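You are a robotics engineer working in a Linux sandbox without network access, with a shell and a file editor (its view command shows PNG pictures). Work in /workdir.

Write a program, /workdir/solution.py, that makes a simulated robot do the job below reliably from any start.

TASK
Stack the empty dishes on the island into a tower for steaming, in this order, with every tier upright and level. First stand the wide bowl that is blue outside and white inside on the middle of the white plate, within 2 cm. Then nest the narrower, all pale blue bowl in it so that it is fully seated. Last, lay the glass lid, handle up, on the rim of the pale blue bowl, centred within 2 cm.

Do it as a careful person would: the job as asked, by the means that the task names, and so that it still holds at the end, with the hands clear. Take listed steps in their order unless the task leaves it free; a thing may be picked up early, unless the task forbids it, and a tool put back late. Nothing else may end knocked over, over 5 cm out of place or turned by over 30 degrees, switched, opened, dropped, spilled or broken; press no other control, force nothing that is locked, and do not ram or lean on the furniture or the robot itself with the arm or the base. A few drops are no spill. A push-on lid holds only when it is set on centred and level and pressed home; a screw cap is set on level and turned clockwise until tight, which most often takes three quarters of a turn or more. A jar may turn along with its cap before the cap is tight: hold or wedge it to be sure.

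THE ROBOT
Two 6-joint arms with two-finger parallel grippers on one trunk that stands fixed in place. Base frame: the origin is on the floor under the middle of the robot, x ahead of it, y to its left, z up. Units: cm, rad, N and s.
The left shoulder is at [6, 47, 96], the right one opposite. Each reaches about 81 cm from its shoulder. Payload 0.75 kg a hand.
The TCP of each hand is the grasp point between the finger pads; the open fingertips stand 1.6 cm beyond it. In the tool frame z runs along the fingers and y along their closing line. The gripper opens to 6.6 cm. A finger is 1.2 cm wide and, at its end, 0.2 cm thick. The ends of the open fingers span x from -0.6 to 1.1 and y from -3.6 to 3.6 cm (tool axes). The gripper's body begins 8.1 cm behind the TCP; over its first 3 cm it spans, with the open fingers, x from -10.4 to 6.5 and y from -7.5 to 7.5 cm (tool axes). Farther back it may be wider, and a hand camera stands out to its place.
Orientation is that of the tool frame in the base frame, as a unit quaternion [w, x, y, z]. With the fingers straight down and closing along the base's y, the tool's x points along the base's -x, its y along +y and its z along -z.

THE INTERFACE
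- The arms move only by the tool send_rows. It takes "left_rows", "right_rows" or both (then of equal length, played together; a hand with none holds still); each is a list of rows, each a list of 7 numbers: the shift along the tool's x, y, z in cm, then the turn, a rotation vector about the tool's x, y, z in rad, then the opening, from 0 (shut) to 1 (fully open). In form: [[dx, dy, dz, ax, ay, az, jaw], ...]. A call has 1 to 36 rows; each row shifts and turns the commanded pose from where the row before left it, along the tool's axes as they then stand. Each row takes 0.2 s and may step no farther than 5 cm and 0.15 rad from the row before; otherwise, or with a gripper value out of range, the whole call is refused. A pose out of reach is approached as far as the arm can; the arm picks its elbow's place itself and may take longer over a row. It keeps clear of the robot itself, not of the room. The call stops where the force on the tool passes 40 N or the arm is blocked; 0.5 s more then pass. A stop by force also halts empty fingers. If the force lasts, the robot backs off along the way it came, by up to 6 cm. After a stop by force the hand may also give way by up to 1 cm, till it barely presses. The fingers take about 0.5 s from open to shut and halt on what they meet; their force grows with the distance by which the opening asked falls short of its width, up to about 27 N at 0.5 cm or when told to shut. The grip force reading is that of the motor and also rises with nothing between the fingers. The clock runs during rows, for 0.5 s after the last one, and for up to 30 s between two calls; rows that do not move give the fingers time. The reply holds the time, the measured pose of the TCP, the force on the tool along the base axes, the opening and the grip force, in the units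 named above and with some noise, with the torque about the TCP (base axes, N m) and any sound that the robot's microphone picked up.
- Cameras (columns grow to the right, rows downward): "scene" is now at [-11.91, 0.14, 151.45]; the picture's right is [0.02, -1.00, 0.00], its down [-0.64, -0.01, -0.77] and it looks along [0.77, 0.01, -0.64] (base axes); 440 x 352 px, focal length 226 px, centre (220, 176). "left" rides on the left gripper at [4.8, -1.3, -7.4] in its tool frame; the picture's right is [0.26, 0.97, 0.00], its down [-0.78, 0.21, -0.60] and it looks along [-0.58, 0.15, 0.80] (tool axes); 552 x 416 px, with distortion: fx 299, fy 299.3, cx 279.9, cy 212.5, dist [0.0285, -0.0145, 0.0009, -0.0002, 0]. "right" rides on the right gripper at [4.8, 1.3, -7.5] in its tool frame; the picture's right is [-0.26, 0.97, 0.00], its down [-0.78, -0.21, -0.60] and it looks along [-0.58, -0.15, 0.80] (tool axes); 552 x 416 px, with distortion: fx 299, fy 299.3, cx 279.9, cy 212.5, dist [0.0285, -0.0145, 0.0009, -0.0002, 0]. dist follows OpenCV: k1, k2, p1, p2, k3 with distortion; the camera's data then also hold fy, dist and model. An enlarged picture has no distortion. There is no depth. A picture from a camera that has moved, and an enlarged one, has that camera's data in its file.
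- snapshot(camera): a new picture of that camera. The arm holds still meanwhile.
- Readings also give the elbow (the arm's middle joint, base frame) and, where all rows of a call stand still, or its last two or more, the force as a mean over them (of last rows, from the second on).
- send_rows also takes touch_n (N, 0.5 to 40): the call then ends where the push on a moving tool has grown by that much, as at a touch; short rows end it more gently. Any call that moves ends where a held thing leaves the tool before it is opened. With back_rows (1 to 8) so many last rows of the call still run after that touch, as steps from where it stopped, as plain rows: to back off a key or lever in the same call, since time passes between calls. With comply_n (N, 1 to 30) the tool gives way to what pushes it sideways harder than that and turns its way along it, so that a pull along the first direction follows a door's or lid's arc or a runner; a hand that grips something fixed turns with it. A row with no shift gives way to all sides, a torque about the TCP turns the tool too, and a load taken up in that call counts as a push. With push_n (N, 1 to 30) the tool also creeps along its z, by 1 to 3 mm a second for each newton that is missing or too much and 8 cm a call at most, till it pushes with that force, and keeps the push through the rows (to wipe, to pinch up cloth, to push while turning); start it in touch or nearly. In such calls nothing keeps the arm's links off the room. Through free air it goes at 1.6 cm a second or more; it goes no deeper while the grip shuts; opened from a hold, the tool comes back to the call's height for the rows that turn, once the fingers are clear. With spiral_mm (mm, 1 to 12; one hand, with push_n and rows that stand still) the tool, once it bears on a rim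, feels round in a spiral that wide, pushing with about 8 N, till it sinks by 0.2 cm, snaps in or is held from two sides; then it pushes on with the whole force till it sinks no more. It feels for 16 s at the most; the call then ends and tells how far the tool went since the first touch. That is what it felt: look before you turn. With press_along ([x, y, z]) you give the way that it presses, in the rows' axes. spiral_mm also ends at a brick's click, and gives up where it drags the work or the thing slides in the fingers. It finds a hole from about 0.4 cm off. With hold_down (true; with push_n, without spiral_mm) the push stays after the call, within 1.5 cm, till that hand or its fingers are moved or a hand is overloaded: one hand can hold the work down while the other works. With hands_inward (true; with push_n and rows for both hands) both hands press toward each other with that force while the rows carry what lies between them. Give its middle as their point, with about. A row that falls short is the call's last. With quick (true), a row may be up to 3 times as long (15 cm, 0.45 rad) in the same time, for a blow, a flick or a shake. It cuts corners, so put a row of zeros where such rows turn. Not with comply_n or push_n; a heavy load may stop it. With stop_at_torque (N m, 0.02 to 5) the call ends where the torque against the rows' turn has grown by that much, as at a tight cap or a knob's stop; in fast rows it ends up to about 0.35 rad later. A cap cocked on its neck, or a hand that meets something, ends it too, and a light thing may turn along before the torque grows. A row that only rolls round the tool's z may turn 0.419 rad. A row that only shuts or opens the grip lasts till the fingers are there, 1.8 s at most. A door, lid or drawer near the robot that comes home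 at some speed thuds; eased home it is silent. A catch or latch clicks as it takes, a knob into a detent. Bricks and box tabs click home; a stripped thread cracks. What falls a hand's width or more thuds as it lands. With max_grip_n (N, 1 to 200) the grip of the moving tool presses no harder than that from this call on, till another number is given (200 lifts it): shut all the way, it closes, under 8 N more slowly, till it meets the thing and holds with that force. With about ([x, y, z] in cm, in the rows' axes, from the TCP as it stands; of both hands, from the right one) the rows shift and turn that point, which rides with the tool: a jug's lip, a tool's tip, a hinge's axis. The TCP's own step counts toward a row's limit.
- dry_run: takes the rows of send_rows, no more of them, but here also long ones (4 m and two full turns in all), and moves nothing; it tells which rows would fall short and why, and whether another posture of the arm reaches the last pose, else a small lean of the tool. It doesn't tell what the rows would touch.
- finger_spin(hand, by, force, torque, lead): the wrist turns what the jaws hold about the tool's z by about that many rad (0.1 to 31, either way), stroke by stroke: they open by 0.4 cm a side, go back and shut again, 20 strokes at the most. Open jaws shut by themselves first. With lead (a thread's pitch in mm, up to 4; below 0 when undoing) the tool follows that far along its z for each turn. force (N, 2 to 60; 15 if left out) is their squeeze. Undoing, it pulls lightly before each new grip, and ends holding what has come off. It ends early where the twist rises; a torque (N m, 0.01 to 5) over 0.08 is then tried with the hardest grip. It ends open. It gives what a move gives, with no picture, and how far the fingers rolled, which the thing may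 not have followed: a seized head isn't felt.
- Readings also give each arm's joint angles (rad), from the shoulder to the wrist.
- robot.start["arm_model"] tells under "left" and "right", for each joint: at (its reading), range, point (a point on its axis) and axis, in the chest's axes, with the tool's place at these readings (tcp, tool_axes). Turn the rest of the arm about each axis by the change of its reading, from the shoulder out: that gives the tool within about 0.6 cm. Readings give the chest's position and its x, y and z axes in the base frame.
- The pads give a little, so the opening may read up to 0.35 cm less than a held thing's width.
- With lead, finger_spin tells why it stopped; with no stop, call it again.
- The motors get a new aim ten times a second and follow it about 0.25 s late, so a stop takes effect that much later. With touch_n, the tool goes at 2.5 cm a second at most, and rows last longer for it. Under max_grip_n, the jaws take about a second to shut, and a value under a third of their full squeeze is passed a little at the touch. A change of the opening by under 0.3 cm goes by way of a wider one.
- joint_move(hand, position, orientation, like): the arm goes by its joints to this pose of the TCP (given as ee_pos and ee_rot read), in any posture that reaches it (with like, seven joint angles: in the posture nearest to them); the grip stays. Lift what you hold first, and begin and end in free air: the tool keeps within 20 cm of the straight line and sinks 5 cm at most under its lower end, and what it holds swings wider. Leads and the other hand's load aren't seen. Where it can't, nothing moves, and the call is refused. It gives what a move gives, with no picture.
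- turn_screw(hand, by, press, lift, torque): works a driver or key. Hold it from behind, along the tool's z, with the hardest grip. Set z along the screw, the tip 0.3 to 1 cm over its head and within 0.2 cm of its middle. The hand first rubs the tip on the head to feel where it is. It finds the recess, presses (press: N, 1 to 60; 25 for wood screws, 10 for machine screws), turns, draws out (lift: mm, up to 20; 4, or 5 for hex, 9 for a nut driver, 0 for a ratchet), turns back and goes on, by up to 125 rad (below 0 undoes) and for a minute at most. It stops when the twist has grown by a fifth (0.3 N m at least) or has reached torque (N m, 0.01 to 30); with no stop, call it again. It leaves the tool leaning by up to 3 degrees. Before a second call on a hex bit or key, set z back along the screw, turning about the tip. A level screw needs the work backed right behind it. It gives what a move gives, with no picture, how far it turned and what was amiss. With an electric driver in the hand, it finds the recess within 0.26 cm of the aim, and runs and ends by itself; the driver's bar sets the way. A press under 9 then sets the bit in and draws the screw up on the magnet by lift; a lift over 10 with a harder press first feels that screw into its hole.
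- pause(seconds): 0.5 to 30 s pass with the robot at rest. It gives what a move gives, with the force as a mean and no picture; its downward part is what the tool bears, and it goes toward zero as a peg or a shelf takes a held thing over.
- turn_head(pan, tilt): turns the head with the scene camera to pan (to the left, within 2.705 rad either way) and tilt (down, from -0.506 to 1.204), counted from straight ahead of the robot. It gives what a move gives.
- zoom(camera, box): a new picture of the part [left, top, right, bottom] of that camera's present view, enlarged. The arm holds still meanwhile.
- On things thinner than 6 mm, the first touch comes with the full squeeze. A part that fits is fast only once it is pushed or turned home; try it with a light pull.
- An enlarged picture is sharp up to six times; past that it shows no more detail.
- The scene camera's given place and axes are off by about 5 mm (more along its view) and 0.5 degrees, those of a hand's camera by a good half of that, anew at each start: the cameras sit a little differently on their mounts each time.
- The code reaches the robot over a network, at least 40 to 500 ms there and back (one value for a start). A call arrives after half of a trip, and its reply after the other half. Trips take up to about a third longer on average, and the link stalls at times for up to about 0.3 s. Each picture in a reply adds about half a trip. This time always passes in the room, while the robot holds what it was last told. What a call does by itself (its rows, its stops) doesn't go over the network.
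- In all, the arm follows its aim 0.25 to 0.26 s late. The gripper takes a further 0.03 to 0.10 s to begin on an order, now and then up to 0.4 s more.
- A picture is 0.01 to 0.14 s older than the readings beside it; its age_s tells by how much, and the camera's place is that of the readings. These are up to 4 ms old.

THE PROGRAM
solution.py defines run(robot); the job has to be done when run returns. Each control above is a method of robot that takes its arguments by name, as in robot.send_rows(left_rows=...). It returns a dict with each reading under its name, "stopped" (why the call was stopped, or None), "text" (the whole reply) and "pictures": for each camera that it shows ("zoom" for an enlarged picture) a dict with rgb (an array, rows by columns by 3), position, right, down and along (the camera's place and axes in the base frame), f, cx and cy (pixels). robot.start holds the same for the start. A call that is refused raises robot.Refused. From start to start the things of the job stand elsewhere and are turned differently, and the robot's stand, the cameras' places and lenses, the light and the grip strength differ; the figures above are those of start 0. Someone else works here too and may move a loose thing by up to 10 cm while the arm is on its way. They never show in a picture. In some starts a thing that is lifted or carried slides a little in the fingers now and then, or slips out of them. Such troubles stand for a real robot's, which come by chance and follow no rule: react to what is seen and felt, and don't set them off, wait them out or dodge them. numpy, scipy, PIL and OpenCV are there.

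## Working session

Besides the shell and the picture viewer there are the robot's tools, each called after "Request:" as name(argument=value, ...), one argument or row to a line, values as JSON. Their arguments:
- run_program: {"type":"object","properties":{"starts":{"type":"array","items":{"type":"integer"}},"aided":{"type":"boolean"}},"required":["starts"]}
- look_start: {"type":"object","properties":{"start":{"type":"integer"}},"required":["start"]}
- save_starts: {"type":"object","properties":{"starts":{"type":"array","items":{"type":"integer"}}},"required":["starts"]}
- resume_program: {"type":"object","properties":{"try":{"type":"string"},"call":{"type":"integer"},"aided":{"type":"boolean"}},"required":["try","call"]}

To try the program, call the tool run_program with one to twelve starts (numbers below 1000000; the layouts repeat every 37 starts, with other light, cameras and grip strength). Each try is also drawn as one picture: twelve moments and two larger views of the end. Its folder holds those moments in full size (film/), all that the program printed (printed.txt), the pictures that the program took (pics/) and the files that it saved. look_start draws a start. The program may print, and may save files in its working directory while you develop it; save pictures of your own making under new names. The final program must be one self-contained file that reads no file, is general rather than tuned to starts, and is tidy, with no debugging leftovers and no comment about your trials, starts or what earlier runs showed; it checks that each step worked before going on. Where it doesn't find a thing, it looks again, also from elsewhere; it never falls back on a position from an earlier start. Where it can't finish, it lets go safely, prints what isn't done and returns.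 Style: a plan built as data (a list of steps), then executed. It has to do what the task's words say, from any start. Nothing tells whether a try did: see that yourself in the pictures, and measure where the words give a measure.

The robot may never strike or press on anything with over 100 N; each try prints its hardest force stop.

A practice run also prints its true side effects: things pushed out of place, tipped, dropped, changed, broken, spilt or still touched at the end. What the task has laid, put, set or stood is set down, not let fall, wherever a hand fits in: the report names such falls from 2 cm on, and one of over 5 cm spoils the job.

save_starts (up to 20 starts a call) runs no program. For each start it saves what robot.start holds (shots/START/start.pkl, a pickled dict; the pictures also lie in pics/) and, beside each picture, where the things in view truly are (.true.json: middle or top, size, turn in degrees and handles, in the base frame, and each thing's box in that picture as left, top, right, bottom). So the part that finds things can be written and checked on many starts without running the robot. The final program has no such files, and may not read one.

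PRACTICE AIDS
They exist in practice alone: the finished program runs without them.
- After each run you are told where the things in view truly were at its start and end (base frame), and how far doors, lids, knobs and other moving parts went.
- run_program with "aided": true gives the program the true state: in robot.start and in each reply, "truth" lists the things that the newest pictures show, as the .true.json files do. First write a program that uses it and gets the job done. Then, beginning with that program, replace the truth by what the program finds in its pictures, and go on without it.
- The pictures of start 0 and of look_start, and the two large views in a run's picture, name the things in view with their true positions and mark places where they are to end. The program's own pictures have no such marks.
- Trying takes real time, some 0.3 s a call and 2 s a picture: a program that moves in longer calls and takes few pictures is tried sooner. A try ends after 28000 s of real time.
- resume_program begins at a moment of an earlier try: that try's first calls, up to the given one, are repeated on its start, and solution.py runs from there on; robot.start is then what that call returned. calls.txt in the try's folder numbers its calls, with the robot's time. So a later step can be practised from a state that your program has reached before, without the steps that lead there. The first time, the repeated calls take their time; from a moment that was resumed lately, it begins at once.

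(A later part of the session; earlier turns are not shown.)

```bash
cd /workdir/dev; cat p6_search.py p3_arm.py p4_plan.py
```

```text
# ---------------------------------------------------------------------------- searching the counter

CELL = 0.25


class CounterMap:
    """The counter as seen from above, put together from views that share one eye."""

    def __init__(self, views):
        self.views, self.eye = views, views[0].eye
        x, y = np.mgrid[10:100:CELL, -75:75:CELL]
        self.grid = np.dstack([x, y, np.full_like(x, COUNTER_Z)])
        self.rgb = np.zeros(self.grid.shape, np.float32)
        for view in views:
            held = view.holds(self.grid)
            self.rgb[held] = (160 * sample(view.rgb, view.pixels(self.grid)) / view.stone)[held]

    def scale(self, height):
        """How much larger things at a height show than on the counter."""
        return (self.eye[2] - COUNTER_Z) / (self.eye[2] - COUNTER_Z - height)

    def peaks(self, score, least, height):
        """Upright poses on the counter under what shows at the peaks of a score and lies at a height, the best first."""
        peaks = (score == cv2.dilate(score, np.ones((13, 13)))) & (score > least)
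        spots = self.grid[peaks][np.argsort(-score[peaks])[:25]]
        return [upright(flat(self.eye + (spot - self.eye) / self.scale(height)) + COUNTER_Z * UP) for spot in spots]

    def rims(self, dish):
        """Poses at which a ring like the dish's rim and its colours show."""
        radius, height = max(dish.shells[0])
        xx, xy, yy = np.moveaxis(gradient_squares(self.rgb), -1, 0)
        v, u = np.mgrid[-52:53, -52:53]
        twice = 2 * np.arctan2(v, u)
        score = -1.0
        for stretch in (0.97, 1.0, 1.03):
            band = np.exp(-0.3 * (np.hypot(u, v) - radius * self.scale(height) * stretch / CELL) ** 2)
            score = np.maximum(score, sum(cv2.filter2D(part / (xx + yy + 6.0), -1, band * wave / band.sum())
                                          for part, wave in ((xx - yy, np.cos(twice)), (2 * xy, np.sin(twice)))))
        return [pose for pose in self.peaks(score, 0.15, height) if any(looks_like(view, dish, pose) for view in self.views)]

    def pale_patches(self):
        """Poses of the pale bowl on its side at which a smooth patch of its colour and size shows."""
        red, _, blue = np.moveaxis(cv2.blur(self.rgb, (5, 5)), -1, 0)
        pale = (self.smooth & (blue > 1.02 * red) & (blue < 2 * red) & (blue > 80)).astype(np.float32)
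        score = cv2.GaussianBlur(pale, (0, 0), 3.5 / CELL) - cv2.GaussianBlur(pale, (0, 0), 7.0 / CELL)
        return [PALE.lying(pose.p)[0] for pose in self.peaks(score, 0.1, 5.0)]

    @cached_property
    def smooth(self):
        grain = graininess(self.rgb)
        return grain <= 0.3 * np.percentile(grain, 90)

    def free_spots(self, radius):
        """Places, 1 cm apart, with bare stone all round them out to a radius."""
        colour = cv2.blur(self.rgb, (11, 11))
        stone = ~self.smooth & (colour.mean(2) > 70) & (np.ptp(colour, axis=2) < 0.25 * colour.mean(2))
        room = cv2.distanceTransform(np.pad(stone, 1).astype(np.uint8), cv2.DIST_L2, 5)[1:-1, 1:-1] * CELL
        return self.grid[::4, ::4][room[::4, ::4] > radius]


class HeadCamera:
    """The scene camera, which enlarges what it is asked to look at."""

    def __init__(self, robot):
        self.robot = robot
        self.picture = robot.start["pictures"]["scene"]
        self.shift = np.zeros(3)

    def view_of(self, picture):
        return View(picture, camera_pose(picture).shifted(self.shift))

    @property
    def eye(self):
        return self.shift + self.picture["position"]

    def face(self, point):
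        way = point - self.eye
        self.robot.turn_head(pan=float(azimuth_of(way)), tilt=float(min(np.arctan2(-way[2], gap(way, 0)), 1.2)))
        self.picture = self.robot.snapshot(camera="scene")["pictures"]["scene"]

    def look(self, point, half_width=16.0):
        """An enlarged view round a point; the head turns if that lies at the picture's edge."""
        if not self.view_of(self.picture).holds(point + circle(10.0, 0.0, 8)).all():
            self.face(point)
        whole = self.view_of(self.picture)
        half = whole.size * np.clip(half_width * whole.f / whole.depth(point) / whole.size[0], 1 / 12, 1 / 2)
        middle = np.clip(whole.pixels(point), half, whole.size - half)
        reply = self.robot.zoom(camera="scene", box=np.r_[middle - half, middle + half].tolist())
        return self.view_of(reply["pictures"]["zoom"])

    def map(self, y=0.0):
        return CounterMap([self.look(np.array([50.0, y + side, COUNTER_Z + 3]), 40.0) for side in (24, -24)])


# ---------------------------------------------------------------------------- the arms

FULL_OPENING = 6.6
CRUISE_Z = COUNTER_Z + 18.0    # an empty hand travels above this height
EASY_REACH = 55.5              # with the wrist farther from the shoulder, friction may read as a stopping force
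EASY_LEVER = 50.0              # with a longer lever the shoulder may fail to lift a dish
SAG = np.radians([0, 1.0, 0, 0, 0, 0])     # how far the joints give under a dish's weight

# Standard deviations of the six joint zeros and the shoulder's place, and of a dish's place and tilt seen from the hand.
FIRST_DOUBT = np.r_[np.radians([1.0, 0.5, 0.5, 2.0, 1.2, 2.5]), 0.7, 0.7, 0.5]
DRIFT = np.r_[np.radians([0.1, 0.2, 0.2, 0.3, 0.3, 0.3]), 0.3, 0.3, 0.2]
SIGHT_NOISE = np.repeat([0.15, 0.014], 3)


def play(q):
    """How far each joint trails its command; the shoulder trails more the farther out the arm is."""
    outreach = (np.cos(q[1]) + np.cos(q[1] + q[2])) / 2
    return np.radians([0.15, 0.65 + 0.65 * outreach ** 2, 0.45, 0.24, 0.3, 0.2])


def hand_balls(opening):
    """The gripper as balls (x, y, z, radius) in the tool frame."""
    balls = [(0, 0, -12.5, 3.8), (0, 0, -16, 3.8), (0, 0, -20, 4.0), (-7.8, 0, -10.8, 3.2), (-4.5, 0, -12.5, 2.2),
             (5.3, 0, -8.2, 2.0)]
    for side in (-1, 1):
        balls += [(0, side * 2.2, -10, 3.0), (0, side * 5.6, -9.8, 2.4)]
        balls += [(0.2, side * (opening / 2 + 0.75 * r), z, r)
                  for z, r in ((1.0, 0.6), (0.0, 0.7), (-1.3, 1.0), (-3.0, 1.4), (-5.0, 1.9), (-7.0, 2.2))]
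    return np.array(balls, float)


class Arm:
    """One arm: its kinematics, and moves that make up for the play and the zero errors of its joints."""

    def __init__(self, robot, side):
        self.robot, self.side = robot, side
        self.reading = robot.start
        model = robot.start["arm_model"][side]
        shoulder, elbow, wrist = (np.array(model["point"][i]) for i in (1, 3, 5))
        self.shoulder = shoulder + robot.start["chest position"]
        self.upper, self.fore = np.linalg.norm(elbow - shoulder), np.linalg.norm(wrist - elbow)
        self.hand = np.linalg.norm(model["tcp"] - wrist)

        tcp = Pose(np.array(robot.start[side + "_ee_pos"], float),
                   Rotation.from_quat(np.roll(robot.start[side + "_ee_rot"], -1)).as_matrix())
        self.camera = tcp.inverse() @ camera_pose(robot.start["pictures"][side])
        self.zero = self.joints(tcp) - self.motor_angles
        self.bias = np.zeros(6)
        self.doubt = np.diag(FIRST_DOUBT ** 2)
        self.lead = np.zeros(6)
        self.opening = FULL_OPENING
        self.home = self.forward(np.array([0.15 * np.sign(shoulder[1]), 1.75, -1.35, 0.0, 1.6, 0.0]))

    @property
    def motor_angles(self):
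        mirror = -np.sign(self.shoulder[1])
        return np.delete(self.reading[self.side + "_joint angles"], 2) * [mirror, -1, -1, mirror, 1, mirror]

    @property
    def angles(self):
        return self.motor_angles + self.zero + self.bias

    @property
    def pose(self):
        return self.forward(self.angles)

    @property
    def width(self):
        return self.reading[self.side + "_width"]

    def wrist(self, pose):
        """Place of the wrist for a TCP pose, from the shoulder."""
        return pose.p - self.hand * pose.R[..., 2] - self.shoulder

    def forward(self, q):
        """TCP pose for joints (azimuth, upper arm's elevation, elbow bend, roll, pitch, roll)."""
        fore = heading(q[..., 0], q[..., 1] + q[..., 2])
        R = axes_from(heading(q[..., 0] + np.pi / 2), fore) @ Rotation.from_euler("ZYZ", q[..., 3:]).as_matrix()
        elbow = self.shoulder + self.upper * heading(q[..., 0], q[..., 1])
        return Pose(elbow + self.fore * fore + self.hand * R[..., 2], R)

    def joints(self, pose):
        """The elbow-up joints for a TCP pose; one out of reach gives a straight arm."""
        w = self.wrist(pose)
        azimuth = azimuth_of(w)
        cos_bend = ((w ** 2).sum(-1) - self.upper ** 2 - self.fore ** 2) / (2 * self.upper * self.fore)
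        bend = -np.arccos(np.clip(cos_bend, -1, 1))
        rise = (np.arctan2(w[..., 2], gap(w, 0))
                - np.arctan2(self.fore * np.sin(bend), self.upper + self.fore * np.cos(bend)))
        W = np.swapaxes(axes_from(heading(azimuth + np.pi / 2), heading(azimuth, rise + bend)), -1, -2) @ pose.R
        return np.stack([azimuth, rise, bend, np.arctan2(W[..., 1, 2], W[..., 0, 2]),
                         np.arccos(np.clip(W[..., 2, 2], -1, 1)), np.arctan2(W[..., 2, 1], -W[..., 2, 0])], -1)

    def strain(self, pose, least_bend=0.2):
        """How awkward a TCP pose is; infinite where the arm cannot take it."""
        _, rise, bend, roll, pitch, spin = np.moveaxis(np.abs(self.joints(pose)), -1, 0)
        fits = ((bend > least_bend) & (bend < 2.6) & (rise < 2.6)
                & (roll < 2.2) & (pitch > 0.15) & (pitch < 2.1) & (spin < 2.8))
        cost = (8 * np.maximum(0.9 - bend, 0) ** 2 + 6 * np.maximum(0.78 - bend, 0)
                + 2 * np.maximum(0.45 - pitch, 0) + 0.1 * roll + 0.05 * spin)
        return np.where(fits, cost, np.inf)

    def lever(self, pose, load):
        """Mean lever about the shoulder of the arm at a TCP pose with a dish at a point."""
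        elbow = self.upper * np.cos(self.joints(pose)[..., 1])
        return (elbow + gap(self.wrist(pose), 0) + gap((pose.p + load) / 2, self.shoulder)) / 3

    def balls(self, pose, opening):
        """Middles and radii of the balls that make up the gripper and the forearm."""
        hand = hand_balls(opening)
        q = self.joints(pose)
        fore = heading(q[..., 0], q[..., 1] + q[..., 2])[..., None, :]
        forearm = (self.shoulder + self.wrist(pose))[..., None, :] - np.arange(4.0, self.fore, 4.0)[:, None] * fore
        return (np.concatenate([pose.points(hand[:, :3]), forearm], -2),
                np.concatenate([hand[:, 3], np.full(forearm.shape[-2], 3.6)]))

    def lowest(self, pose):
        """Height of the gripper's lowest point."""
        hand = hand_balls(FULL_OPENING)
        return (pose.points(hand[:, :3])[..., 2] - hand[:, 3]).min(-1)

    def raised(self, pose, by):
        """A TCP pose shifted upward by a vector, and drawn in so that a nearly straight arm stretches no more."""
        reach = np.maximum(np.linalg.norm(self.wrist(pose), axis=-1) + 0.1, EASY_REACH)
        wrist = self.wrist(pose) + by
        excess = gap(wrist, 0) - np.sqrt(np.maximum(reach ** 2 - wrist[..., 2] ** 2, 0))
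        return pose.shifted(by - np.maximum(excess, 0)[..., None] * unit(flat(wrist)))

    def view(self):
        picture = self.robot.zoom(camera=self.side, box=[0, 0, *self.robot.start["pictures"][self.side]["rgb"].shape[1::-1]])
        return View(picture["pictures"]["zoom"], self.pose @ self.camera)

    def calibrate(self, seen, known, height):
        """Corrects the joints' zeros and the shoulder's place, so that a dish `seen` from the hand is where it is `known`."""
        in_tool = self.pose.inverse() @ seen

        def miss(change):
            dish = self.forward(self.angles + change[:6]).shifted(change[6:]) @ in_tool
            return np.r_[dish.above(height) - known.above(height), (dish.R - known.R)[:, 2]]

        slopes = np.transpose([miss(1e-4 * d) - miss(np.zeros(9)) for d in np.eye(9)]) / 1e-4
        doubt = self.doubt + np.diag(DRIFT ** 2)
        gain = doubt @ slopes.T @ np.linalg.inv(slopes @ doubt @ slopes.T + np.diag(SIGHT_NOISE ** 2))
        change = -gain @ miss(np.zeros(9))
        self.bias, self.shoulder = self.bias + change[:6], self.shoulder + change[6:]
        self.doubt = doubt - gain @ slopes @ doubt

    def send(self, rows):
        """Plays rows of shift and turn; False if the robot stopped them."""
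        rows = [[*map(float, row), self.opening / FULL_OPENING] for row in rows]
        for first in range(0, len(rows), 36):
            self.reading = self.robot.send_rows(**{self.side + "_rows": rows[first:first + 36]})
            if self.reading["stopped"]:
                self.lead = -SAG * (self.opening == 0)
                return False
        return True

    def follow(self, path, pressing):
        """Runs through joint positions, each joint commanded ahead by its play in the way it goes."""
        aims = [path[0] + self.lead]
        for last, q in zip(path, path[1:]):
            self.lead = np.clip(self.lead + 10 * (q - last), -play(q), play(q))
            aims.append(q + self.lead)
        poses = self.forward(np.array(aims) - self.bias)
        rows = []
        for i in range(1, len(aims)):
            step = poses[i - 1].inverse() @ poses[i]
            count = int(max(np.linalg.norm(step.p) / 4.5, np.linalg.norm(turn_vector(step.R)) / 0.14)) + 1
            rows += [np.r_[step.p, turn_vector(step.R)] / count] * count
        if not self.send(rows):
            return False
        if pressing:
            self.lead = aims[-1] - self.angles
        return True

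    def path(self, start, goal, step, straight):
        """Joint positions between two TCP poses, about `step` apart."""
        length = max(np.linalg.norm(goal.p - start.p), 30 * np.linalg.norm(turn_vector(goal.R @ start.R.T)))
        shares = np.linspace(0, 1, int(length / 12) + 2 if straight else 2)
        knots = self.joints(start.toward(goal, shares))
        count = int(max(length, 20 * np.abs(np.diff(knots, axis=0)).sum(0).max()) / step) + 1
        return np.stack([np.interp(np.linspace(0, 1, count + 1), shares, joint) for joint in knots.T], 1)

    def move(self, goal, step=1.5, straight=True, pressing=False):
        """Moves the TCP to a pose, taking up the move again after a stop. False if it does not get there."""
        return any(self.follow(self.path(self.pose, goal, step, straight), pressing) for _ in range(6))

    def reach(self, goal, step=1.5, within=0.2):
        """Moves straight to a pose and corrects what is missing."""
        for _ in range(4):
            if not self.move(goal, step) or np.linalg.norm(self.pose.p - goal.p) < within:
                break
        return np.linalg.norm(self.pose.p - goal.p) < 1.5

    def travel(self, goal):
        """Takes the empty hand to a pose, up and over all that stands on the counter."""
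        for extra in (1.0, 4.0, 8.0, 12.0):
            out, over = (self.raised(pose, max(CRUISE_Z + extra - self.lowest(pose), 0) * UP)
                         for pose in (self.pose, goal))
            if self.lowest(self.forward(self.path(out, over, 3.5, False))).min() > CRUISE_Z:
                break
        return ((self.lowest(self.pose) > CRUISE_Z + extra - 1 or self.move(out, 2.0))
                and self.move(over, 3.5, straight=False) and self.reach(goal, 2.0, within=1.0))

    def rest(self):
        self.send(np.zeros((3, 6)))

    def open_to(self, opening):
        self.opening = opening
        self.rest()


# ---------------------------------------------------------------------------- choosing grips and ways

YAWS = np.radians(np.arange(-180, 180, 10.0))
STANDOFF = 5.5                 # how far above its grip the hand waits
HEADROOM = 2.8                 # how high a carried dish passes over others
ON_WALL = 3.9                  # a longer stretch of the fingers on a curved wall twists the bowl round


def grip_pose(dish, lean, flip):
    """TCP pose in the dish's frame: on the wall below the rim or on the knob, leaning about the closing line."""
    radius, height = dish.pinch
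    down = heading(0.0, -dish.flare - np.pi / 2)
    fingers = np.cos(lean) * down + np.sin(lean) * np.array([0.0, 1.0, 0.0])
    half = min(dish.bite / np.cos(lean), ON_WALL) / 2
    inward = half * np.cos(lean) * down + (half - 1.6) * fingers if dish.bite else np.zeros(3)
    return Pose([radius, 0.0, height] + inward, axes_from(flip * heading(0.0, -dish.flare), fingers))


def way_out(dish, pose):
    """Direction along the gripped wall in which the fingers leave a dish at a pose."""
    return pose.R @ heading(0.0, np.pi / 2 - dish.flare)


def backed_off(arm, dish, pose, grip, distance):
    """TCP pose at a distance from its grip on a dish at a pose."""
    return arm.raised(pose @ grip, distance * way_out(dish, pose))


def clearance(middles, radii, others):
    """Least distance of balls from the counter and from the dishes that stand in `others`."""
    room = middles[..., 2] - COUNTER_Z
    for dish, pose in others.items():
        for top, radius in dish.cylinders(pose):
            beside, above = gap(middles, top) - radius, middles[..., 2] - top[2]
            room = np.minimum(room, np.hypot(np.maximum(beside, 0), np.maximum(above, 0)))
    return (room - radii).min(-1)


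def body_clearance(arm, pose, opening, others):
    """Clearance of the gripper and the forearm, but for the fingers' ends."""
    middles, radii = arm.balls(pose, opening)
    return clearance(middles[..., radii > 1.2, :], radii[radii > 1.2], others)


def station_cost(arm, dish, grip, poses, opening, others, eye, sight, least_bend=0.4, least_room=0.25):
    """Cost of holding a dish by a grip at each of some poses; `sight` weighs how much the arm hides it from the eye."""
    tcp = poses @ grip
    room = body_clearance(arm, tcp, opening, others)
    rim = poses.points(circle(*dish.bulk[0], 36))
    cost = (0.7 * arm.strain(tcp, least_bend) + 0.3 * arm.strain(arm.raised(tcp, 10 * UP)) + 0.3 * np.maximum(3.0 - room, 0)
            + 0.5 * np.maximum(arm.lever(tcp, poses.p) - EASY_LEVER + 1.5, 0)
            + sight * hidden(rim, eye, *arm.balls(tcp, opening)).mean(-1))
    return np.where(room > least_room, cost, np.inf)


def carry_height(dish, start, end, others):
    """Height of the foot at which a dish passes over all that stands along its way."""
    way = np.linspace(start.p, end.p, 30)
    tops = [top[2] for other, pose in others.items() for top, radius in other.cylinders(pose)
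            if gap(way, top).min() < radius + dish.radius + 3.5]
    return max(tops + [start.p[2], end.p[2]]) + HEADROOM + 3.5 * np.sin(start.tilt)


@dataclass
class Carry:
    """A way to take a dish from one pose to another with one arm."""
    cost: float
    arm: Arm
    grip: Pose
    start: Pose
    end: Pose
    height: float

    def passable(self, dish, others):
        arm = self.arm
        a, b = (arm.raised(pose @ self.grip, (self.height - pose.p[2]) * UP) for pose in (self.start, self.end))
        way = a.toward(b, np.linspace(0, 1, 16))
        waiting = backed_off(arm, dish, self.start, self.grip, STANDOFF)
        return (np.isfinite(arm.strain(way)).all() and np.abs(np.diff(arm.joints(way), axis=0)).max() < 0.5
                and body_clearance(arm, way, 2.0, others).min() > 2.0
                and np.isfinite(arm.strain(waiting)) and body_clearance(arm, waiting, dish.wide_open, others) > 1.0)


def plan_carry(arms, dish, start, end, others, eye):
    """The easiest Carry between two poses of a dish, whatever their yaw, or None."""
    height = carry_height(dish, start, end, others)
    lowest = max(start.p[2], end.p[2]) + HEADROOM
    most, sag, flips = (70, 0.5, (1,)) if dish is LID else (60, 2.0, (1, -1))
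    starts, ends = start.spun(YAWS), end.spun(YAWS)
    turning = np.arccos(np.clip((np.einsum("iab,jab->ij", starts.R, ends.R) - 1) / 2, -1, 1))
    options = []
    for arm in arms:
        for lean in np.radians(np.arange(-most, most + 1, 5)):
            for flip in flips:
                grip = grip_pose(dish, lean, flip)
                taking = station_cost(arm, dish, grip, starts, dish.wide_open, others, eye, 1.0)
                putting = station_cost(arm, dish, grip, ends, dish.loose + 0.9, others, eye, 2.0)
                total = taking[:, None] + putting + 0.15 * turning + sag * lean ** 2
                i, j = np.unravel_index(total.argmin(), total.shape)
                options += [Carry(total[i, j] + 0.05 * (height + extra - lowest), arm, grip, start.spun(YAWS[i]),
                                  end.spun(YAWS[j]), height + extra) for extra in (0.0, 3.0) if np.isfinite(total[i, j])]
    return next((carry for carry in sorted(options, key=lambda c: c.cost) if carry.passable(dish, others)), None)


def look_pose(arm, middle, R, distance):
    """TCP pose with the axes R that puts a point, at a distance from the hand's camera, into the free part of its picture."""
    return Pose(middle - R @ (arm.camera.p + distance * arm.camera.R @ unit(np.array([0.0, -0.2, 1.0]))), R)


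def outward_axes(arm, point):
    """Tool axes with the fingers down and a little away from the shoulder, toward a point."""
    azimuth = azimuth_of(point - arm.shoulder)
    return axes_from(heading(azimuth + np.pi / 2), heading(azimuth, 0.45 - np.pi / 2))


def plan_looks(arm, dish, tcp, where):
    """TCP poses from which the hand's camera sees the whole dish, those most like the pose `tcp` first."""
    middle, rim = dish.middle(where[dish]), where[dish].points(circle(*dish.bulk[0], 24))
    options = []
    for share in np.linspace(0, 1, 6):
        R = tcp.toward(Pose(tcp.p, outward_axes(arm, middle)), share).R
        for distance in (23.0, 27.0, 32.0, 38.0):
            pose = look_pose(arm, middle, R, distance)
            eye = (pose @ arm.camera).p
            steepness = unit(eye - middle)[2]
            covered = sum(walled_off(rim, eye, other.shells, where[other]).mean() for other in where if other is not dish)
            cost = (arm.strain(pose, 0.5) + share + 0.04 * distance + 3 * covered
                    + 6 * max(0.42 - steepness, 0) + 2 * max(steepness - 0.8, 0))
            if np.isfinite(cost) and clearance(*arm.balls(pose, FULL_OPENING), where) > 3.5:
                options.append((cost, pose))
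    return [pose for _, pose in sorted(options, key=lambda option: option[0])]
```

```bash
cd /workdir/dev; cat p7_task.py; cat xspy.py; cat q.py; cat build.sh
```

```text
# ---------------------------------------------------------------------------- keeping track of the dishes

CLEAR = 0.55                   # support at which a fit is believed
CLEAR_COVERED = 0.42           # the same for a dish under others
LEVEL = np.radians(4.0)
TIPPED = np.radians(55.0)

# How far a dish may be from a guess: shifted in x, y, z and tilted about its own x, y.
RESTING = (1.3, 1.3, 0.0, 0.06, 0.06)
ASKEW = (2.0, 2.0, 1.5, 0.25, 0.25)
LYING = (2.0, 2.0, 0.2, 0.04, 0.2)
HELD = (0.8, 0.8, 0.6, 0.13, 0.13)
FROM_HAND = (1.0, 1.0, 0.8, 0.07, 0.07)


class Mishap(Exception):
    """Something did not go as planned."""


def expect(condition, otherwise):
    if not condition:
        raise Mishap(otherwise)


class Kitchen:
    """The arms, the head camera and where the dishes were last seen."""

    def __init__(self, robot):
        self.arms = [Arm(robot, "left"), Arm(robot, "right")]
        self.head = HeadCamera(robot)
        self.where = {}

    def others(self, dish):
        return {other: pose for other, pose in self.where.items() if other is not dish}

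    def load_on(self, dish):
        """The dishes that rest in or on a dish, from the bottom up."""
        return [other for other in DISHES[DISHES.index(dish) + 1:] if dish in self.where and other in self.where
                and gap(self.where[other].p, self.where[dish].p) < dish.radius - 2]

    def room(self, dish, pose):
        """How far the middle of a dish at a pose is from the nearest other dish."""
        return min([np.inf] + [gap(dish.middle(pose), at.p) - other.radius for other, at in self.others(dish).items()])

    def resting(self, dish, point):
        """The upright pose of a dish over a point, on the counter or on the lower tiers that are there."""
        heights = [pose.p[2] + other.seat for other, pose in self.where.items()
                   if other in DISHES[:DISHES.index(dish)] and gap(pose.p, point) < other.radius - 2]
        return upright(flat(point) + max(heights, default=COUNTER_Z) * UP)

    def fit(self, view, dish, guess, spread, pivot=None):
        """Fits a dish to a view, and once more if it lies far from the guess."""
        middles, radii = map(np.concatenate, zip(*(arm.balls(arm.pose, arm.width) for arm in self.arms)))
        apart = np.linalg.norm(middles - view.eye, axis=1) > radii + 1.5
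        covers = (middles[apart], radii[apart]), self.others(dish).items()
        fit = fit_dish(view, dish, guess, spread, pivot, *covers)
        if np.linalg.norm(fit.pose.p - guess.p) > 1.0 or fit.support < CLEAR:
            fit = max(fit, fit_dish(view, dish, fit.pose, spread, pivot, *covers), key=lambda f: f.support)
        return fit

    def fit_free(self, view, dish, guess):
        """The best fit near a guess of a dish that bears nothing: upright, askew on another dish, or on its side."""
        middle = dish.middle(guess)
        fit = Fit(guess, 0.0, 0)
        if guess.tilt < TIPPED:
            fit = self.fit(view, dish, self.resting(dish, middle), RESTING)
            if self.room(dish, guess) < dish.radius and (fit.support < dish.clear + 0.1 or fit.pose.tilt > LEVEL):
                askew = self.fit(view, dish, guess, ASKEW, middle)
                fit = askew if askew.support > fit.support + 0.05 and askew.pose.p[2] > COUNTER_Z - 0.7 else fit
        if fit.support < dish.clear + 0.1 or fit.pose.tilt > LEVEL:
            lying = [self.fit(view, dish, pose, LYING, dish.middle(pose)) for pose in dish.lying(middle)]
            fit = max([fit] + [f for f in lying if self.room(dish, f.pose) > 2.0], key=lambda f: f.support)
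        return fit

    def confirm(self, dish, guess, view=None):
        """Looks for a resting dish near a guess and notes its pose; False if it is not there."""
        view = view or self.head.look(dish.middle(guess))
        if self.load_on(dish):
            fit = self.fit(view, dish, self.resting(dish, guess.p), RESTING)
            found = fit.support > CLEAR_COVERED
        else:
            fit = self.fit_free(view, dish, guess)
            found = fit.support > dish.clear and looks_like(view, dish, fit.pose, self.others(dish).items())
        if found:
            self.where[dish] = fit.pose if fit.pose.tilt > LEVEL else self.squared(dish, fit.pose)
        return found

    def squared(self, dish, pose):
        """The upright resting pose with the same middle of the rim."""
        return self.resting(dish, pose.above(dish.bulk[0][1]))

    def viewpoints(self):
        """Maps of the counter, each from somewhere else, with the view to confirm finds in (None: the head's)."""
        for y in (0.0, 25.0, -25.0):
            if y:
                self.head.face(np.array([50.0, y, COUNTER_Z]))
            yield self.head.map(y), None
        self.head.face(np.array([50.0, 0.0, COUNTER_Z]))
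        for arm in self.arms:
            for y in (0.6, 0.1):
                middle = np.array([52.0, y * arm.shoulder[1], COUNTER_Z])
                arrived = arm.travel(look_pose(arm, middle, outward_axes(arm, middle), 48.0))
                view = arm.view()
                arm.travel(arm.home)
                if arrived:
                    yield CounterMap([view]), view

    def take_stock(self):
        """Finds every dish again where it was, or else searches for it."""
        for dish in [dish for dish in DISHES if dish in self.where and not self.confirm(dish, self.where[dish])]:
            del self.where[dish]
        viewpoints = self.viewpoints()
        while missing := [dish for dish in DISHES if dish not in self.where]:
            counter, view = next(viewpoints, (None, None))
            expect(counter, "cannot find the " + " or the ".join(dish.name for dish in missing))
            for dish in missing:
                stacked = [self.resting(dish, pose.p) for pose in self.where.values()]
                patches = counter.pale_patches()[:3] if dish is PALE else []
                any(self.confirm(dish, guess) or view and self.confirm(dish, guess, view)
                    for guess in counter.rims(dish)[:3] + patches + stacked)

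    def level_head(self):
        """Corrects the head camera's given height by how large the dishes on the counter look."""
        fits = [self.fit(self.head.look(dish.middle(pose)), dish, pose, (1.5, 1.5, 1.5, 0, 0))
                for dish, pose in self.where.items()]
        rises = [fit.pose.p[2] - pose.p[2] for fit, pose in zip(fits, self.where.values()) if fit.support > CLEAR]
        self.head.shift -= np.mean(rises or [0.0]) * UP

    def plan(self, dish, start, end, arms=None):
        return plan_carry(arms or self.arms, dish, start, end, self.others(dish), self.head.eye)

    def plan_aside(self, dish, end):
        """The easiest Carry to a bare spot of the counter from which the dish can go on to `end`, and both ways' cost."""
        spots = [spot for spot in self.head.map().free_spots(dish.radius + 1.5)
                 if all(gap(spot, pose.p) > other.radius + dish.radius_below(other.height) + 2.5
                        for other, pose in self.others(dish).items())]
        tried, best = [], (None, np.inf)
        for spot in sorted(spots, key=lambda spot: max(gap(spot, arm.shoulder) for arm in self.arms)):
            if len(tried) < 8 and all(gap(spot, other) > 3.5 for other in tried):
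                tried.append(spot)
                there = self.plan(dish, self.where[dish], upright(spot))
                on = there and self.plan(dish, upright(spot), end)
                if on and there.cost + on.cost < best[1]:
                    best = there, there.cost + on.cost
        return best


# ---------------------------------------------------------------------------- moving one dish

class Transfer:
    """Takes a dish along a Carry, onto a base or (without one) onto the counter, and watches it on the way."""

    def __init__(self, kitchen, dish, carry, base, fussy):
        self.kitchen, self.dish, self.carry, self.base, self.fussy = kitchen, dish, carry, base, fussy
        self.arm, self.where = carry.arm, kitchen.where
        self.grip = carry.grip
        self.offset = np.zeros(3)
        self.troubles = (Mishap, self.arm.robot.Refused)

    def run(self):
        try:
            for step in (self.align, self.take, self.draw_in, self.try_hold, self.lift, self.bring, self.set_down):
                step()
        except self.troubles as trouble:
            print(f"{self.dish.name}: {trouble}")
            if self.holding:
                self.put_back()
        self.let_go()

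    @property
    def holding(self):
        return self.arm.opening == 0 and self.arm.width > 0.1

    @property
    def held(self):
        """Pose of the dish in the hand."""
        return self.arm.pose @ self.grip.inverse()

    def check_unmoved(self):
        """Makes sure that the dish still stands where the hand is going, and follows it if it has shifted a little."""
        was = self.where[self.dish]
        fit = self.kitchen.fit(self.kitchen.head.look(self.dish.middle(was)), self.dish, was, (1, 1, 0, 0, 0))
        if fit.count > 60:
            expect(fit.support > CLEAR and gap(fit.pose.p, was.p) < 1.1, "it has been moved")
            self.where[self.dish] = fit.pose
            self.carry.start = Pose(fit.pose.p, self.carry.start.R)

    def align(self):
        """Looks at the dish from the hand, to learn where the hand truly is."""
        arm, dish = self.arm, self.dish
        for look in plan_looks(arm, dish, self.carry.start @ self.grip, self.where)[:9:3]:
            expect(arm.travel(look), "the arm was stopped on its way")
            view = arm.view()
            self.check_unmoved()
            seen = self.kitchen.fit(view, dish, self.where[dish], FROM_HAND, arm.pose.p)
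            if seen.support > CLEAR + 0.05:
                arm.calibrate(seen.pose, self.where[dish], dish.pinch[1])
                self.carry = self.kitchen.plan(dish, self.where[dish], self.carry.end, [arm]) or self.carry
                self.grip = self.carry.grip
                return
        raise Mishap("the hand's camera does not see it")

    def take(self):
        arm = self.arm

        def above(distance):
            return backed_off(arm, self.dish, self.carry.start, self.grip, distance)

        arm.opening = self.dish.wide_open
        expect(arm.travel(above(STANDOFF)) and arm.reach(above(STANDOFF), within=0.4), "the hand cannot get above it")
        self.check_unmoved()
        expect(arm.move(above(1.5), 0.8) and arm.reach(above(0.0), 0.6), "the fingers cannot get round it")
        self.check_unmoved()
        arm.reach(above(0.0), 0.6)
        arm.open_to(0.0)
        expect(self.dish.width[0] < arm.width < self.dish.width[1], "the fingers have no proper hold of it")

    def go(self, tcp, step, within=0.3):
        """Moves the held dish."""
        arrived = self.arm.reach(tcp, step, within)
        if self.holding:
            self.where[self.dish] = self.held
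        expect(self.holding, "it slipped out of the fingers")
        expect(arrived, "the arm was stopped while carrying it")

    def watch(self, lower=0.0):
        """Measures how the dish sits in the fingers, and again while that keeps changing."""
        kitchen, dish = self.kitchen, self.dish
        for _ in range(4):
            guess = self.held
            view = kitchen.head.look(dish.middle(guess) - lower * UP)
            fit = kitchen.fit(view, dish, guess, HELD, self.arm.pose.p)
            if fit.support < CLEAR + 0.2:
                fit = max(fit, kitchen.fit(view, dish, guess, ASKEW, self.arm.pose.p), key=lambda f: f.support)
            if fit.support > CLEAR:
                self.where[dish] = fit.pose
                self.grip = fit.pose.inverse() @ self.arm.pose
                if np.linalg.norm(fit.pose.p - guess.p) < 1.0:
                    break
            elif fit.count < 60:
                break
            self.arm.rest()
        expect(fit.support > CLEAR or fit.count < 60, "it is not in the hand as it should be")
        return view

    def watch_base(self, view):
        """Follows the base; the tiers above the wide bowl move with that."""
        tier = WIDE if self.base is PALE else self.base
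        was = self.where[tier]
        fit = self.kitchen.fit(view, tier, was, (1, 1, 0, 0, 0))
        if fit.count > 30:
            expect(fit.support > CLEAR_COVERED and gap(fit.pose.p, was.p) < 3, f"the {tier.name} has been moved")
            for dish in {tier, self.base}:
                self.where[dish] = self.where[dish].shifted(fit.pose.p - was.p)

    def aim(self, pose):
        """TCP pose that brings the dish to a pose, or to one as near to it in yaw and tilt as the arm reaches."""
        yaws, tilts, ways = (grid.ravel() for grid in np.meshgrid(np.linspace(-0.7, 0.7, 15), (0.0, 0.05, 0.1, 0.15), YAWS[::4]))
        poses = Pose(pose.p, turn(tilts[:, None] * heading(ways)) @ pose.spun(yaws).R)
        cost = 2 * np.abs(yaws) + 35 * tilts + station_cost(self.arm, self.dish, self.grip, poses, self.dish.loose + 0.9,
                                                            self.kitchen.others(self.dish), self.kitchen.head.eye, 1.0, 0.22, -0.7)
        expect(np.isfinite(cost.min()), "its place is out of reach")
        return (poses @ self.grip)[cost.argmin()]

    @property
    def seat(self):
        """Where the foot is to stand."""
        return self.where[self.base].above(self.base.seat) if self.base else self.carry.end.p

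    def over_seat(self, height):
        return self.arm.raised(self.aim(Pose(self.seat - self.offset, self.carry.end.R)), height * UP)

    def draw_in(self):
        """Slides a dish that stands too far out to be lifted a little nearer along the counter."""
        arm, start = self.arm, self.carry.start
        excess = arm.lever(arm.pose, start.p) - EASY_LEVER
        way = min(1.3 * excess, 5.0) * unit(flat(arm.shoulder - start.p))
        if excess > 0.5 and self.kitchen.room(self.dish, start.shifted(way)) > self.dish.radius + 0.5:
            self.carry.start = start.shifted(way)
            self.go(arm.pose.shifted(way), 0.5, within=1.0)

    def try_hold(self):
        """Lifts the dish a little, and checks that it has not slid toward the fingertips."""
        self.go(self.arm.raised(self.arm.pose, 3.5 * UP), 0.8, within=1.0)
        self.watch()
        slid = self.grip.above(1.0)[2] - self.carry.grip.above(1.0)[2]
        expect(slid < 1.0 or not self.fussy, "it has slid in the fingers")

    def lift(self):
        """Raises the dish to its carrying height, turning the hand so that it hangs level unless it lay on its side."""
        for _ in range(2):
            tilt = self.held.tilt
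            level = Pose(self.arm.pose.p, (self.held.levelled() @ self.grip).R)
            if tilt > TIPPED or not np.isfinite(self.arm.strain(level)):
                level = self.arm.pose
            foot = (level @ self.grip.inverse()).p
            self.go(self.arm.raised(level, max(self.carry.height - foot[2], 0) * UP), 1.0, within=0.6)
            if not 2 * LEVEL < tilt < TIPPED:
                break
            self.watch()

    def bring(self):
        """Carries the dish to just above its place."""
        height = self.carry.height - self.seat[2]
        self.go(self.over_seat(height), 1.5, within=0.6)
        for _ in range(3):
            view = self.watch(lower=height / 2)
            if self.base:
                self.watch_base(view)
            tcp = self.over_seat(height)
            if np.linalg.norm((tcp @ self.grip.inverse()).p - self.held.p) < 0.8:
                break
            self.go(tcp, 1.0, within=0.4)

    def press(self):
        """Lowers the dish until it bears on its seat."""
        seated = self.over_seat(0.0)
        for depth in (0.3, 0.9, 1.5, 2.1):
            height = self.arm.pose.p[2]
            self.arm.move(seated.shifted(-depth * UP), 0.4, pressing=True)
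            if depth > 0.3 and height - self.arm.pose.p[2] < 0.25 or self.arm.pose.p[2] < seated.p[2] - 0.9:
                break

    def set_down(self):
        """Stands the dish on its seat, and once more if it comes to stand off the middle; a nested bowl centres itself."""
        for _ in range(3):
            self.go(self.over_seat(1.8), 0.8)
            self.watch()
            self.go(self.over_seat(1.5), 0.6, within=0.2)
            self.press()
            self.where[self.dish] = down = self.held.shifted((self.seat - self.held.p) * UP)
            fit = self.kitchen.fit(self.kitchen.head.look(self.dish.middle(down)), self.dish, down,
                                   (0.8, 0.8, 0.0, 0.08, 0.08))
            miss = flat(fit.pose.p - self.seat)
            if not (self.holding and self.base in (PLATE, PALE) and fit.support > CLEAR and np.linalg.norm(miss) > 0.8):
                break
            self.offset += 0.7 * miss

    def put_back(self):
        """Stands the held dish where it came from; failing that, lowers it where it is."""
        place = self.kitchen.resting(self.dish, self.dish.middle(self.carry.start)).p
        self.base, self.carry.end, self.offset = None, Pose(place, self.carry.start.levelled().R), np.zeros(3)
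        try:
            if gap(self.held.p, self.seat) > 3.0 or self.held.tilt > TIPPED:
                self.lift()
                self.bring()
            self.set_down()
        except self.troubles:
            if self.holding:
                drop = self.held.p[2] - self.kitchen.resting(self.dish, self.held.p).p[2]
                self.arm.move(self.arm.pose.shifted(-(drop + 0.5) * UP), 0.5, pressing=True)

    def let_go(self):
        """Eases off, opens the fingers, draws them out along the wall and parks the arm."""
        arm = self.arm
        if arm.opening == 0:
            arm.move(arm.pose)
            arm.open_to(min(arm.width + self.dish.loose, FULL_OPENING))
        start, out = arm.pose, way_out(self.dish, self.held if self.held.tilt > TIPPED else self.held.levelled())
        for distance in (1.5, 3.5, STANDOFF):
            arm.move(arm.raised(start, distance * out), 0.7)
        arm.opening = FULL_OPENING
        expect(arm.travel(arm.home), f"the {arm.side} arm cannot be parked")


# ---------------------------------------------------------------------------- the job

ATTEMPTS = 12
BASES = {WIDE: PLATE, PALE: WIDE, LID: PALE}


def park_arms(kitchen):
    for arm in kitchen.arms:
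        expect(arm.travel(arm.home), f"the {arm.side} arm cannot be parked")


def find_dishes(kitchen):
    kitchen.take_stock()
    kitchen.level_head()
    kitchen.take_stock()


def sits(kitchen, dish, within):
    pose = kitchen.where[dish]
    return gap(pose.p, kitchen.where[BASES[dish]].p) < within and pose.tilt < LEVEL


def next_transfer(kitchen, dish, fussy):
    """The Transfer that brings a dish nearer to its base.

    What lies in the way is put aside first. The dish goes by way of the counter if it lies on its side,
    or if one arm does not easily reach both places.
    """
    base = BASES[dish]
    in_the_way = [other for other in kitchen.load_on(base) + kitchen.load_on(dish) if other is not dish]
    moved = max(in_the_way, key=DISHES.index, default=dish)
    end = kitchen.resting(moved, kitchen.where[base].p)
    carry = None if in_the_way or kitchen.where[dish].tilt > TIPPED else kitchen.plan(dish, kitchen.where[dish], end)
    aside, cost = kitchen.plan_aside(moved, end) if carry is None or carry.cost > 3.5 else (None, np.inf)
    if carry and carry.cost < cost + 1.0:
        return Transfer(kitchen, dish, carry, base, fussy)
    expect(aside, f"no arm can take the {moved.name} where it has to go")
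    return Transfer(kitchen, moved, aside, None, fussy)


def stack(kitchen, top):
    """Builds the tower up to a dish, and sets again any tier that does not sit level and centred."""
    for attempt in range(ATTEMPTS + 1):
        fussy = attempt < 5
        amiss = [dish for dish in DISHES[1:DISHES.index(top) + 1]
                 if not sits(kitchen, dish, 1.2 if fussy and dish is top else 1.8)]
        if not amiss:
            return
        expect(attempt < ATTEMPTS, f"the {amiss[0].name} does not come to sit level and centred")
        next_transfer(kitchen, amiss[0], fussy).run()
        kitchen.take_stock()


PLAN = [
    ("park the arms", park_arms),
    ("find the dishes", find_dishes),
    ("stand the wide bowl on the plate", stack, WIDE),
    ("nest the pale bowl in the wide bowl", stack, PALE),
    ("lay the lid on the pale bowl", stack, LID),
]


def run(robot):
    kitchen = Kitchen(robot)
    for number, (title, step, *dishes) in enumerate(PLAN):
        try:
            step(kitchen, *dishes)
        except (Mishap, robot.Refused) as trouble:
            print(f"Stopped: {trouble}. Not done: {', '.join(title for title, *_ in PLAN[number:])}.")
            return
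        print("Done:", title)


import pickle, sys, traceback
np.set_printoptions(precision=2, suppress=True, linewidth=200)
TRUE = {PLATE:'side plate', WIDE:'cereal bowl', PALE:'pale blue serving bowl', LID:'saucepan lid'}
K4 = {d:n[:4] for d,n in TRUE.items()}
class Spy:
    tr=None; rel=None; t0=0
    def __init__(s, robot):
        s.robot=robot; s.start=robot.start; s.Refused=robot.Refused; s.T={}; s.log=[]; s.last=robot.start; s.n=0; s.tag=''; s.out=open('log.txt','w'); s.stops=0; s.note(robot.start)
    def note(s, r):
        for t in r.get('truth') or []:
            if 'centre' in t: s.T[t['name']] = t
        if 'left_ee_pos' in r: s.last = r
        t=getattr(s,'tr',None)
        if t and 'left_ee_pos' in r and s.T and t.arm.opening==0 and s.tag[:4] not in('take','let_','alig'):
            old=t.arm.reading; t.arm.reading=r; rel=t.arm.pose.inverse().points(s.mid(t.dish)[None])[0]; w=t.arm.width; t.arm.reading=old
            if s.rel is not None and np.linalg.norm(rel-s.rel)>0.7 and s.tag[:5]!='press': s.say('  SLID',s.tag,(rel-s.rel).round(1),'h %.1f'%(s.foot(t.dish)[2]-91.4),'t',s.tilt(t.dish),'w',w,'since %.1fs'%(r['t']-s.t0))
            s.rel=rel
        else: s.rel=None; s.t0=s.last['t']
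        if r.get('stopped'): s.say('  STOP', s.tag, r['stopped'][:30] if 'force' in r['stopped'] else r['stopped'])
        elif 'left_ee_pos' in r and s.n:
            extra=[l for l in r['text'].split('\n') if not l.startswith(('t:','left_','right_','chest','head pan','left joints allow','right joints allow','stops so far','truth'))]
            if extra: s.say('TEXT', extra)
        for cam, pic in r.get('pictures', {}).items():
            pic=dict(pic); pic['rgb']=cv2.imencode('.png', pic['rgb'])[1]
            s.log.append(dict(tag=s.tag, cam=cam, n=s.n, pic=pic, T=dict(s.T), r={k:v for k,v in s.last.items() if k not in ('pictures','text','truth','arm_model')}))
        return r
    def say(s, *a): print(s.n, '%.0fs'%s.last['t'], *a, file=s.out, flush=True)
    def __getattr__(s, name):
        def call(**kw):
            s.n += 1
            return s.note(getattr(s.robot, name)(**kw))
        return call
    def mid(s, d): return np.array(s.T[TRUE[d]]['centre'], float) if TRUE[d] in s.T else np.full(3,np.nan)
    def foot(s, d): return s.mid(d) - d.height/2*UP
    def tilt(s, d): return s.T.get(TRUE[d],{}).get('tilt')
    def tell(s): return ' '.join(f"{K4[d]}{s.foot(d)}t{s.tilt(d)}" for d in DISHES)
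SPY=None
def wrap(cls, name, after, before=None):
    f=getattr(cls,name)
    def g(self,*a,**k):
        if before: before(self,*a)
        r=f(self,*a,**k); after(self,r,*a); return r
    setattr(cls,name,g)
def _fit(k,r,view,d,guess,spread,*a):
    SPY.log[-1].setdefault('fits',[]).append((K4[d],r.pose.p,r.pose.R,r.support,r.count,view.eye,view.axes))
    SPY.fits.append('%s%.2f/%d'%(K4[d][0].upper() if d is not LID else 'L',r.support,r.count))
wrap(Kitchen,'fit',_fit)
def fits():
    o=' '.join(SPY.fits); SPY.fits=[]; return o
def stepinfo(name):
    def before(t,*a): SPY.tag=name+'_'+K4[t.dish]; SPY.tr=t
    def after(t,r,*a):
        b=SPY; d=t.dish; ex=''
        if name=='align': ex='%s cost %.1f lean %.0f bend %.2f>%.2f/L%.0f>%.0f bias %s'%(t.arm.side,t.carry.cost,np.degrees(np.arcsin(t.grip.R[1,2])),-t.arm.joints(t.carry.start@t.grip)[2],-t.arm.joints(t.carry.end@t.grip)[2],t.arm.lever(t.carry.start@t.grip,t.carry.start.p),t.arm.lever(t.carry.end@t.grip,t.carry.end.p),np.degrees(t.arm.bias).round(1))
        elif name=='take': ex='w %.2f moved %s t%s'%(t.arm.width,b.foot(d)-b.at,b.tilt(d))
        else: ex='w %.2f true-seat %s t%s est %s t%.0f'%(t.arm.width,b.foot(d)-(b.foot(t.base)+t.base.seat*UP if t.base else t.seat),b.tilt(d),t.where[d].above(d.height/2)-d.height/2*UP-t.seat,np.degrees(t.where[d].tilt))
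        if name=='align': b.at=b.foot(d)
        if name=='draw_in': ex+=' drawn %.1f'%gap(b.foot(d),b.at)
        if name in('lift','try_hold'): ex+=' slid %.1f'%(t.grip.above(1.0)[2]-t.carry.grip.above(1.0)[2])
        if name=='lift': ex+=' sag %.0f'%np.degrees(np.arccos(np.clip(t.grip.R[2]@t.carry.grip.R[2],-1,1)))
        b.say(' ',name.ljust(8),K4[d],ex,'|',fits())
    wrap(Transfer,name,after,before)
for n in ('align','take','draw_in','try_hold','lift','bring','press','set_down','put_back','let_go'): stepinfo(n)
wrap(Kitchen,'take_stock',lambda k,r: SPY.say('STOCK',' '.join('%s%s t%.0f/%s'%(K4[d],(p.p-SPY.foot(d) if SPY.T else p.p).round(1),np.degrees(p.tilt),SPY.tilt(d)) for d,p in k.where.items()),'|',fits()),lambda k: setattr(SPY,'tag','stock'))
wrap(Kitchen,'plan_aside',lambda k,r,*a: SPY.say('ASIDE',r[0] and r[0].end.p,r[1]))
_run=run
def print(*a,file=None,**k):
    import builtins
    if file: builtins.print(*a,file=file,**k)
    else: SPY.say('>>',*a,'|',fits(),SPY.tell() if 'Done' not in a[0] else '')
def run(robot):
    global SPY
    SPY=Spy(robot); SPY.fits=[]
    try: _run(SPY); SPY.say('END',SPY.tell())
    except Exception: SPY.say('CRASH',traceback.format_exc()); raise
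    finally: pickle.dump(SPY.log, open('log.pkl','wb'))
import sys,glob,re,collections,math
for d in sorted(sum([glob.glob('/workdir/runs/'+g) for g in sys.argv[1:]],[])):
    try: L=open(d+'/log.txt').read().split('\n')
    except Exception: continue
    out=[]; stops=collections.Counter(); n=0; slides=0; end=''; last=''
    for l in L:
        w=l.split()
        if len(w)<3: continue
        k=w[2]
        if k=='STOP': stops[w[3]]+=1
        elif k=='align': last='%s %s %s lean%s b%s'%(w[0],w[3],w[4][0],w[8],w[10]); n+=1
        elif k=='SLID':
            if ' w 0.0 ' in l:
                if not out or 'OUT' not in out[-1]: out.append(w[0]+' OUT '+' '.join(w[3:]))
            else: slides+=1
        elif k=='END':
            P=[[float(x) for x in m.split()] for m in re.findall(r'\[(.*?)\]',l)]
            end='%s calls'%w[0]
            if P[0][0]==P[0][0]: end+=' off %s z %s t%s'%([round(math.dist(P[i][:2],P[i-1][:2]),1) for i in (1,2,3)],[p[2] for p in P[1:]],','.join(re.findall(r'\]t(\S+)',l)))
        elif k=='set_down':
            m=re.search(r'true-seat \[(.*?)\] t(\S*)',l); v=[float(x) for x in m[1].split()]
            if m[2]!='None' and int(m[2])<55 and (int(m[2])>4 or v[2]>0.6): out.append('%s set %s t%s'%(last,v,m[2]))
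        elif k=='>>' and w[3] in('laying','found'): out.append(l[:60])
        elif k=='>>' and w[3]!='Done:':
            t=l[l.index('>>')+3:]; t,rest=t.split('|',1)
            if 'has been moved' in t and re.match(r' \w0\.[0-3]',rest): out.append(w[0]+' moved:'+t[:4])
            else: out.append('%s %s|%s'%(w[0],t,re.sub(' +',' ',rest)[:200]))
        elif k in('CRASH','TEXT'): out.append(l[:250])
    print('==',d.split('/')[-1],end,'grips',n,'slides',slides,dict(stops) or '')
    for o in out: print('   ',o)
#!/bin/bash
cd /workdir/dev; cat p1_geom.py p2_dishes.py p5_fit.py p6_search.py p3_arm.py p4_plan.py p7_task.py "$@" > ../solution.py; python3 -c "import ast;ast.parse(open('../solution.py').read())"
```

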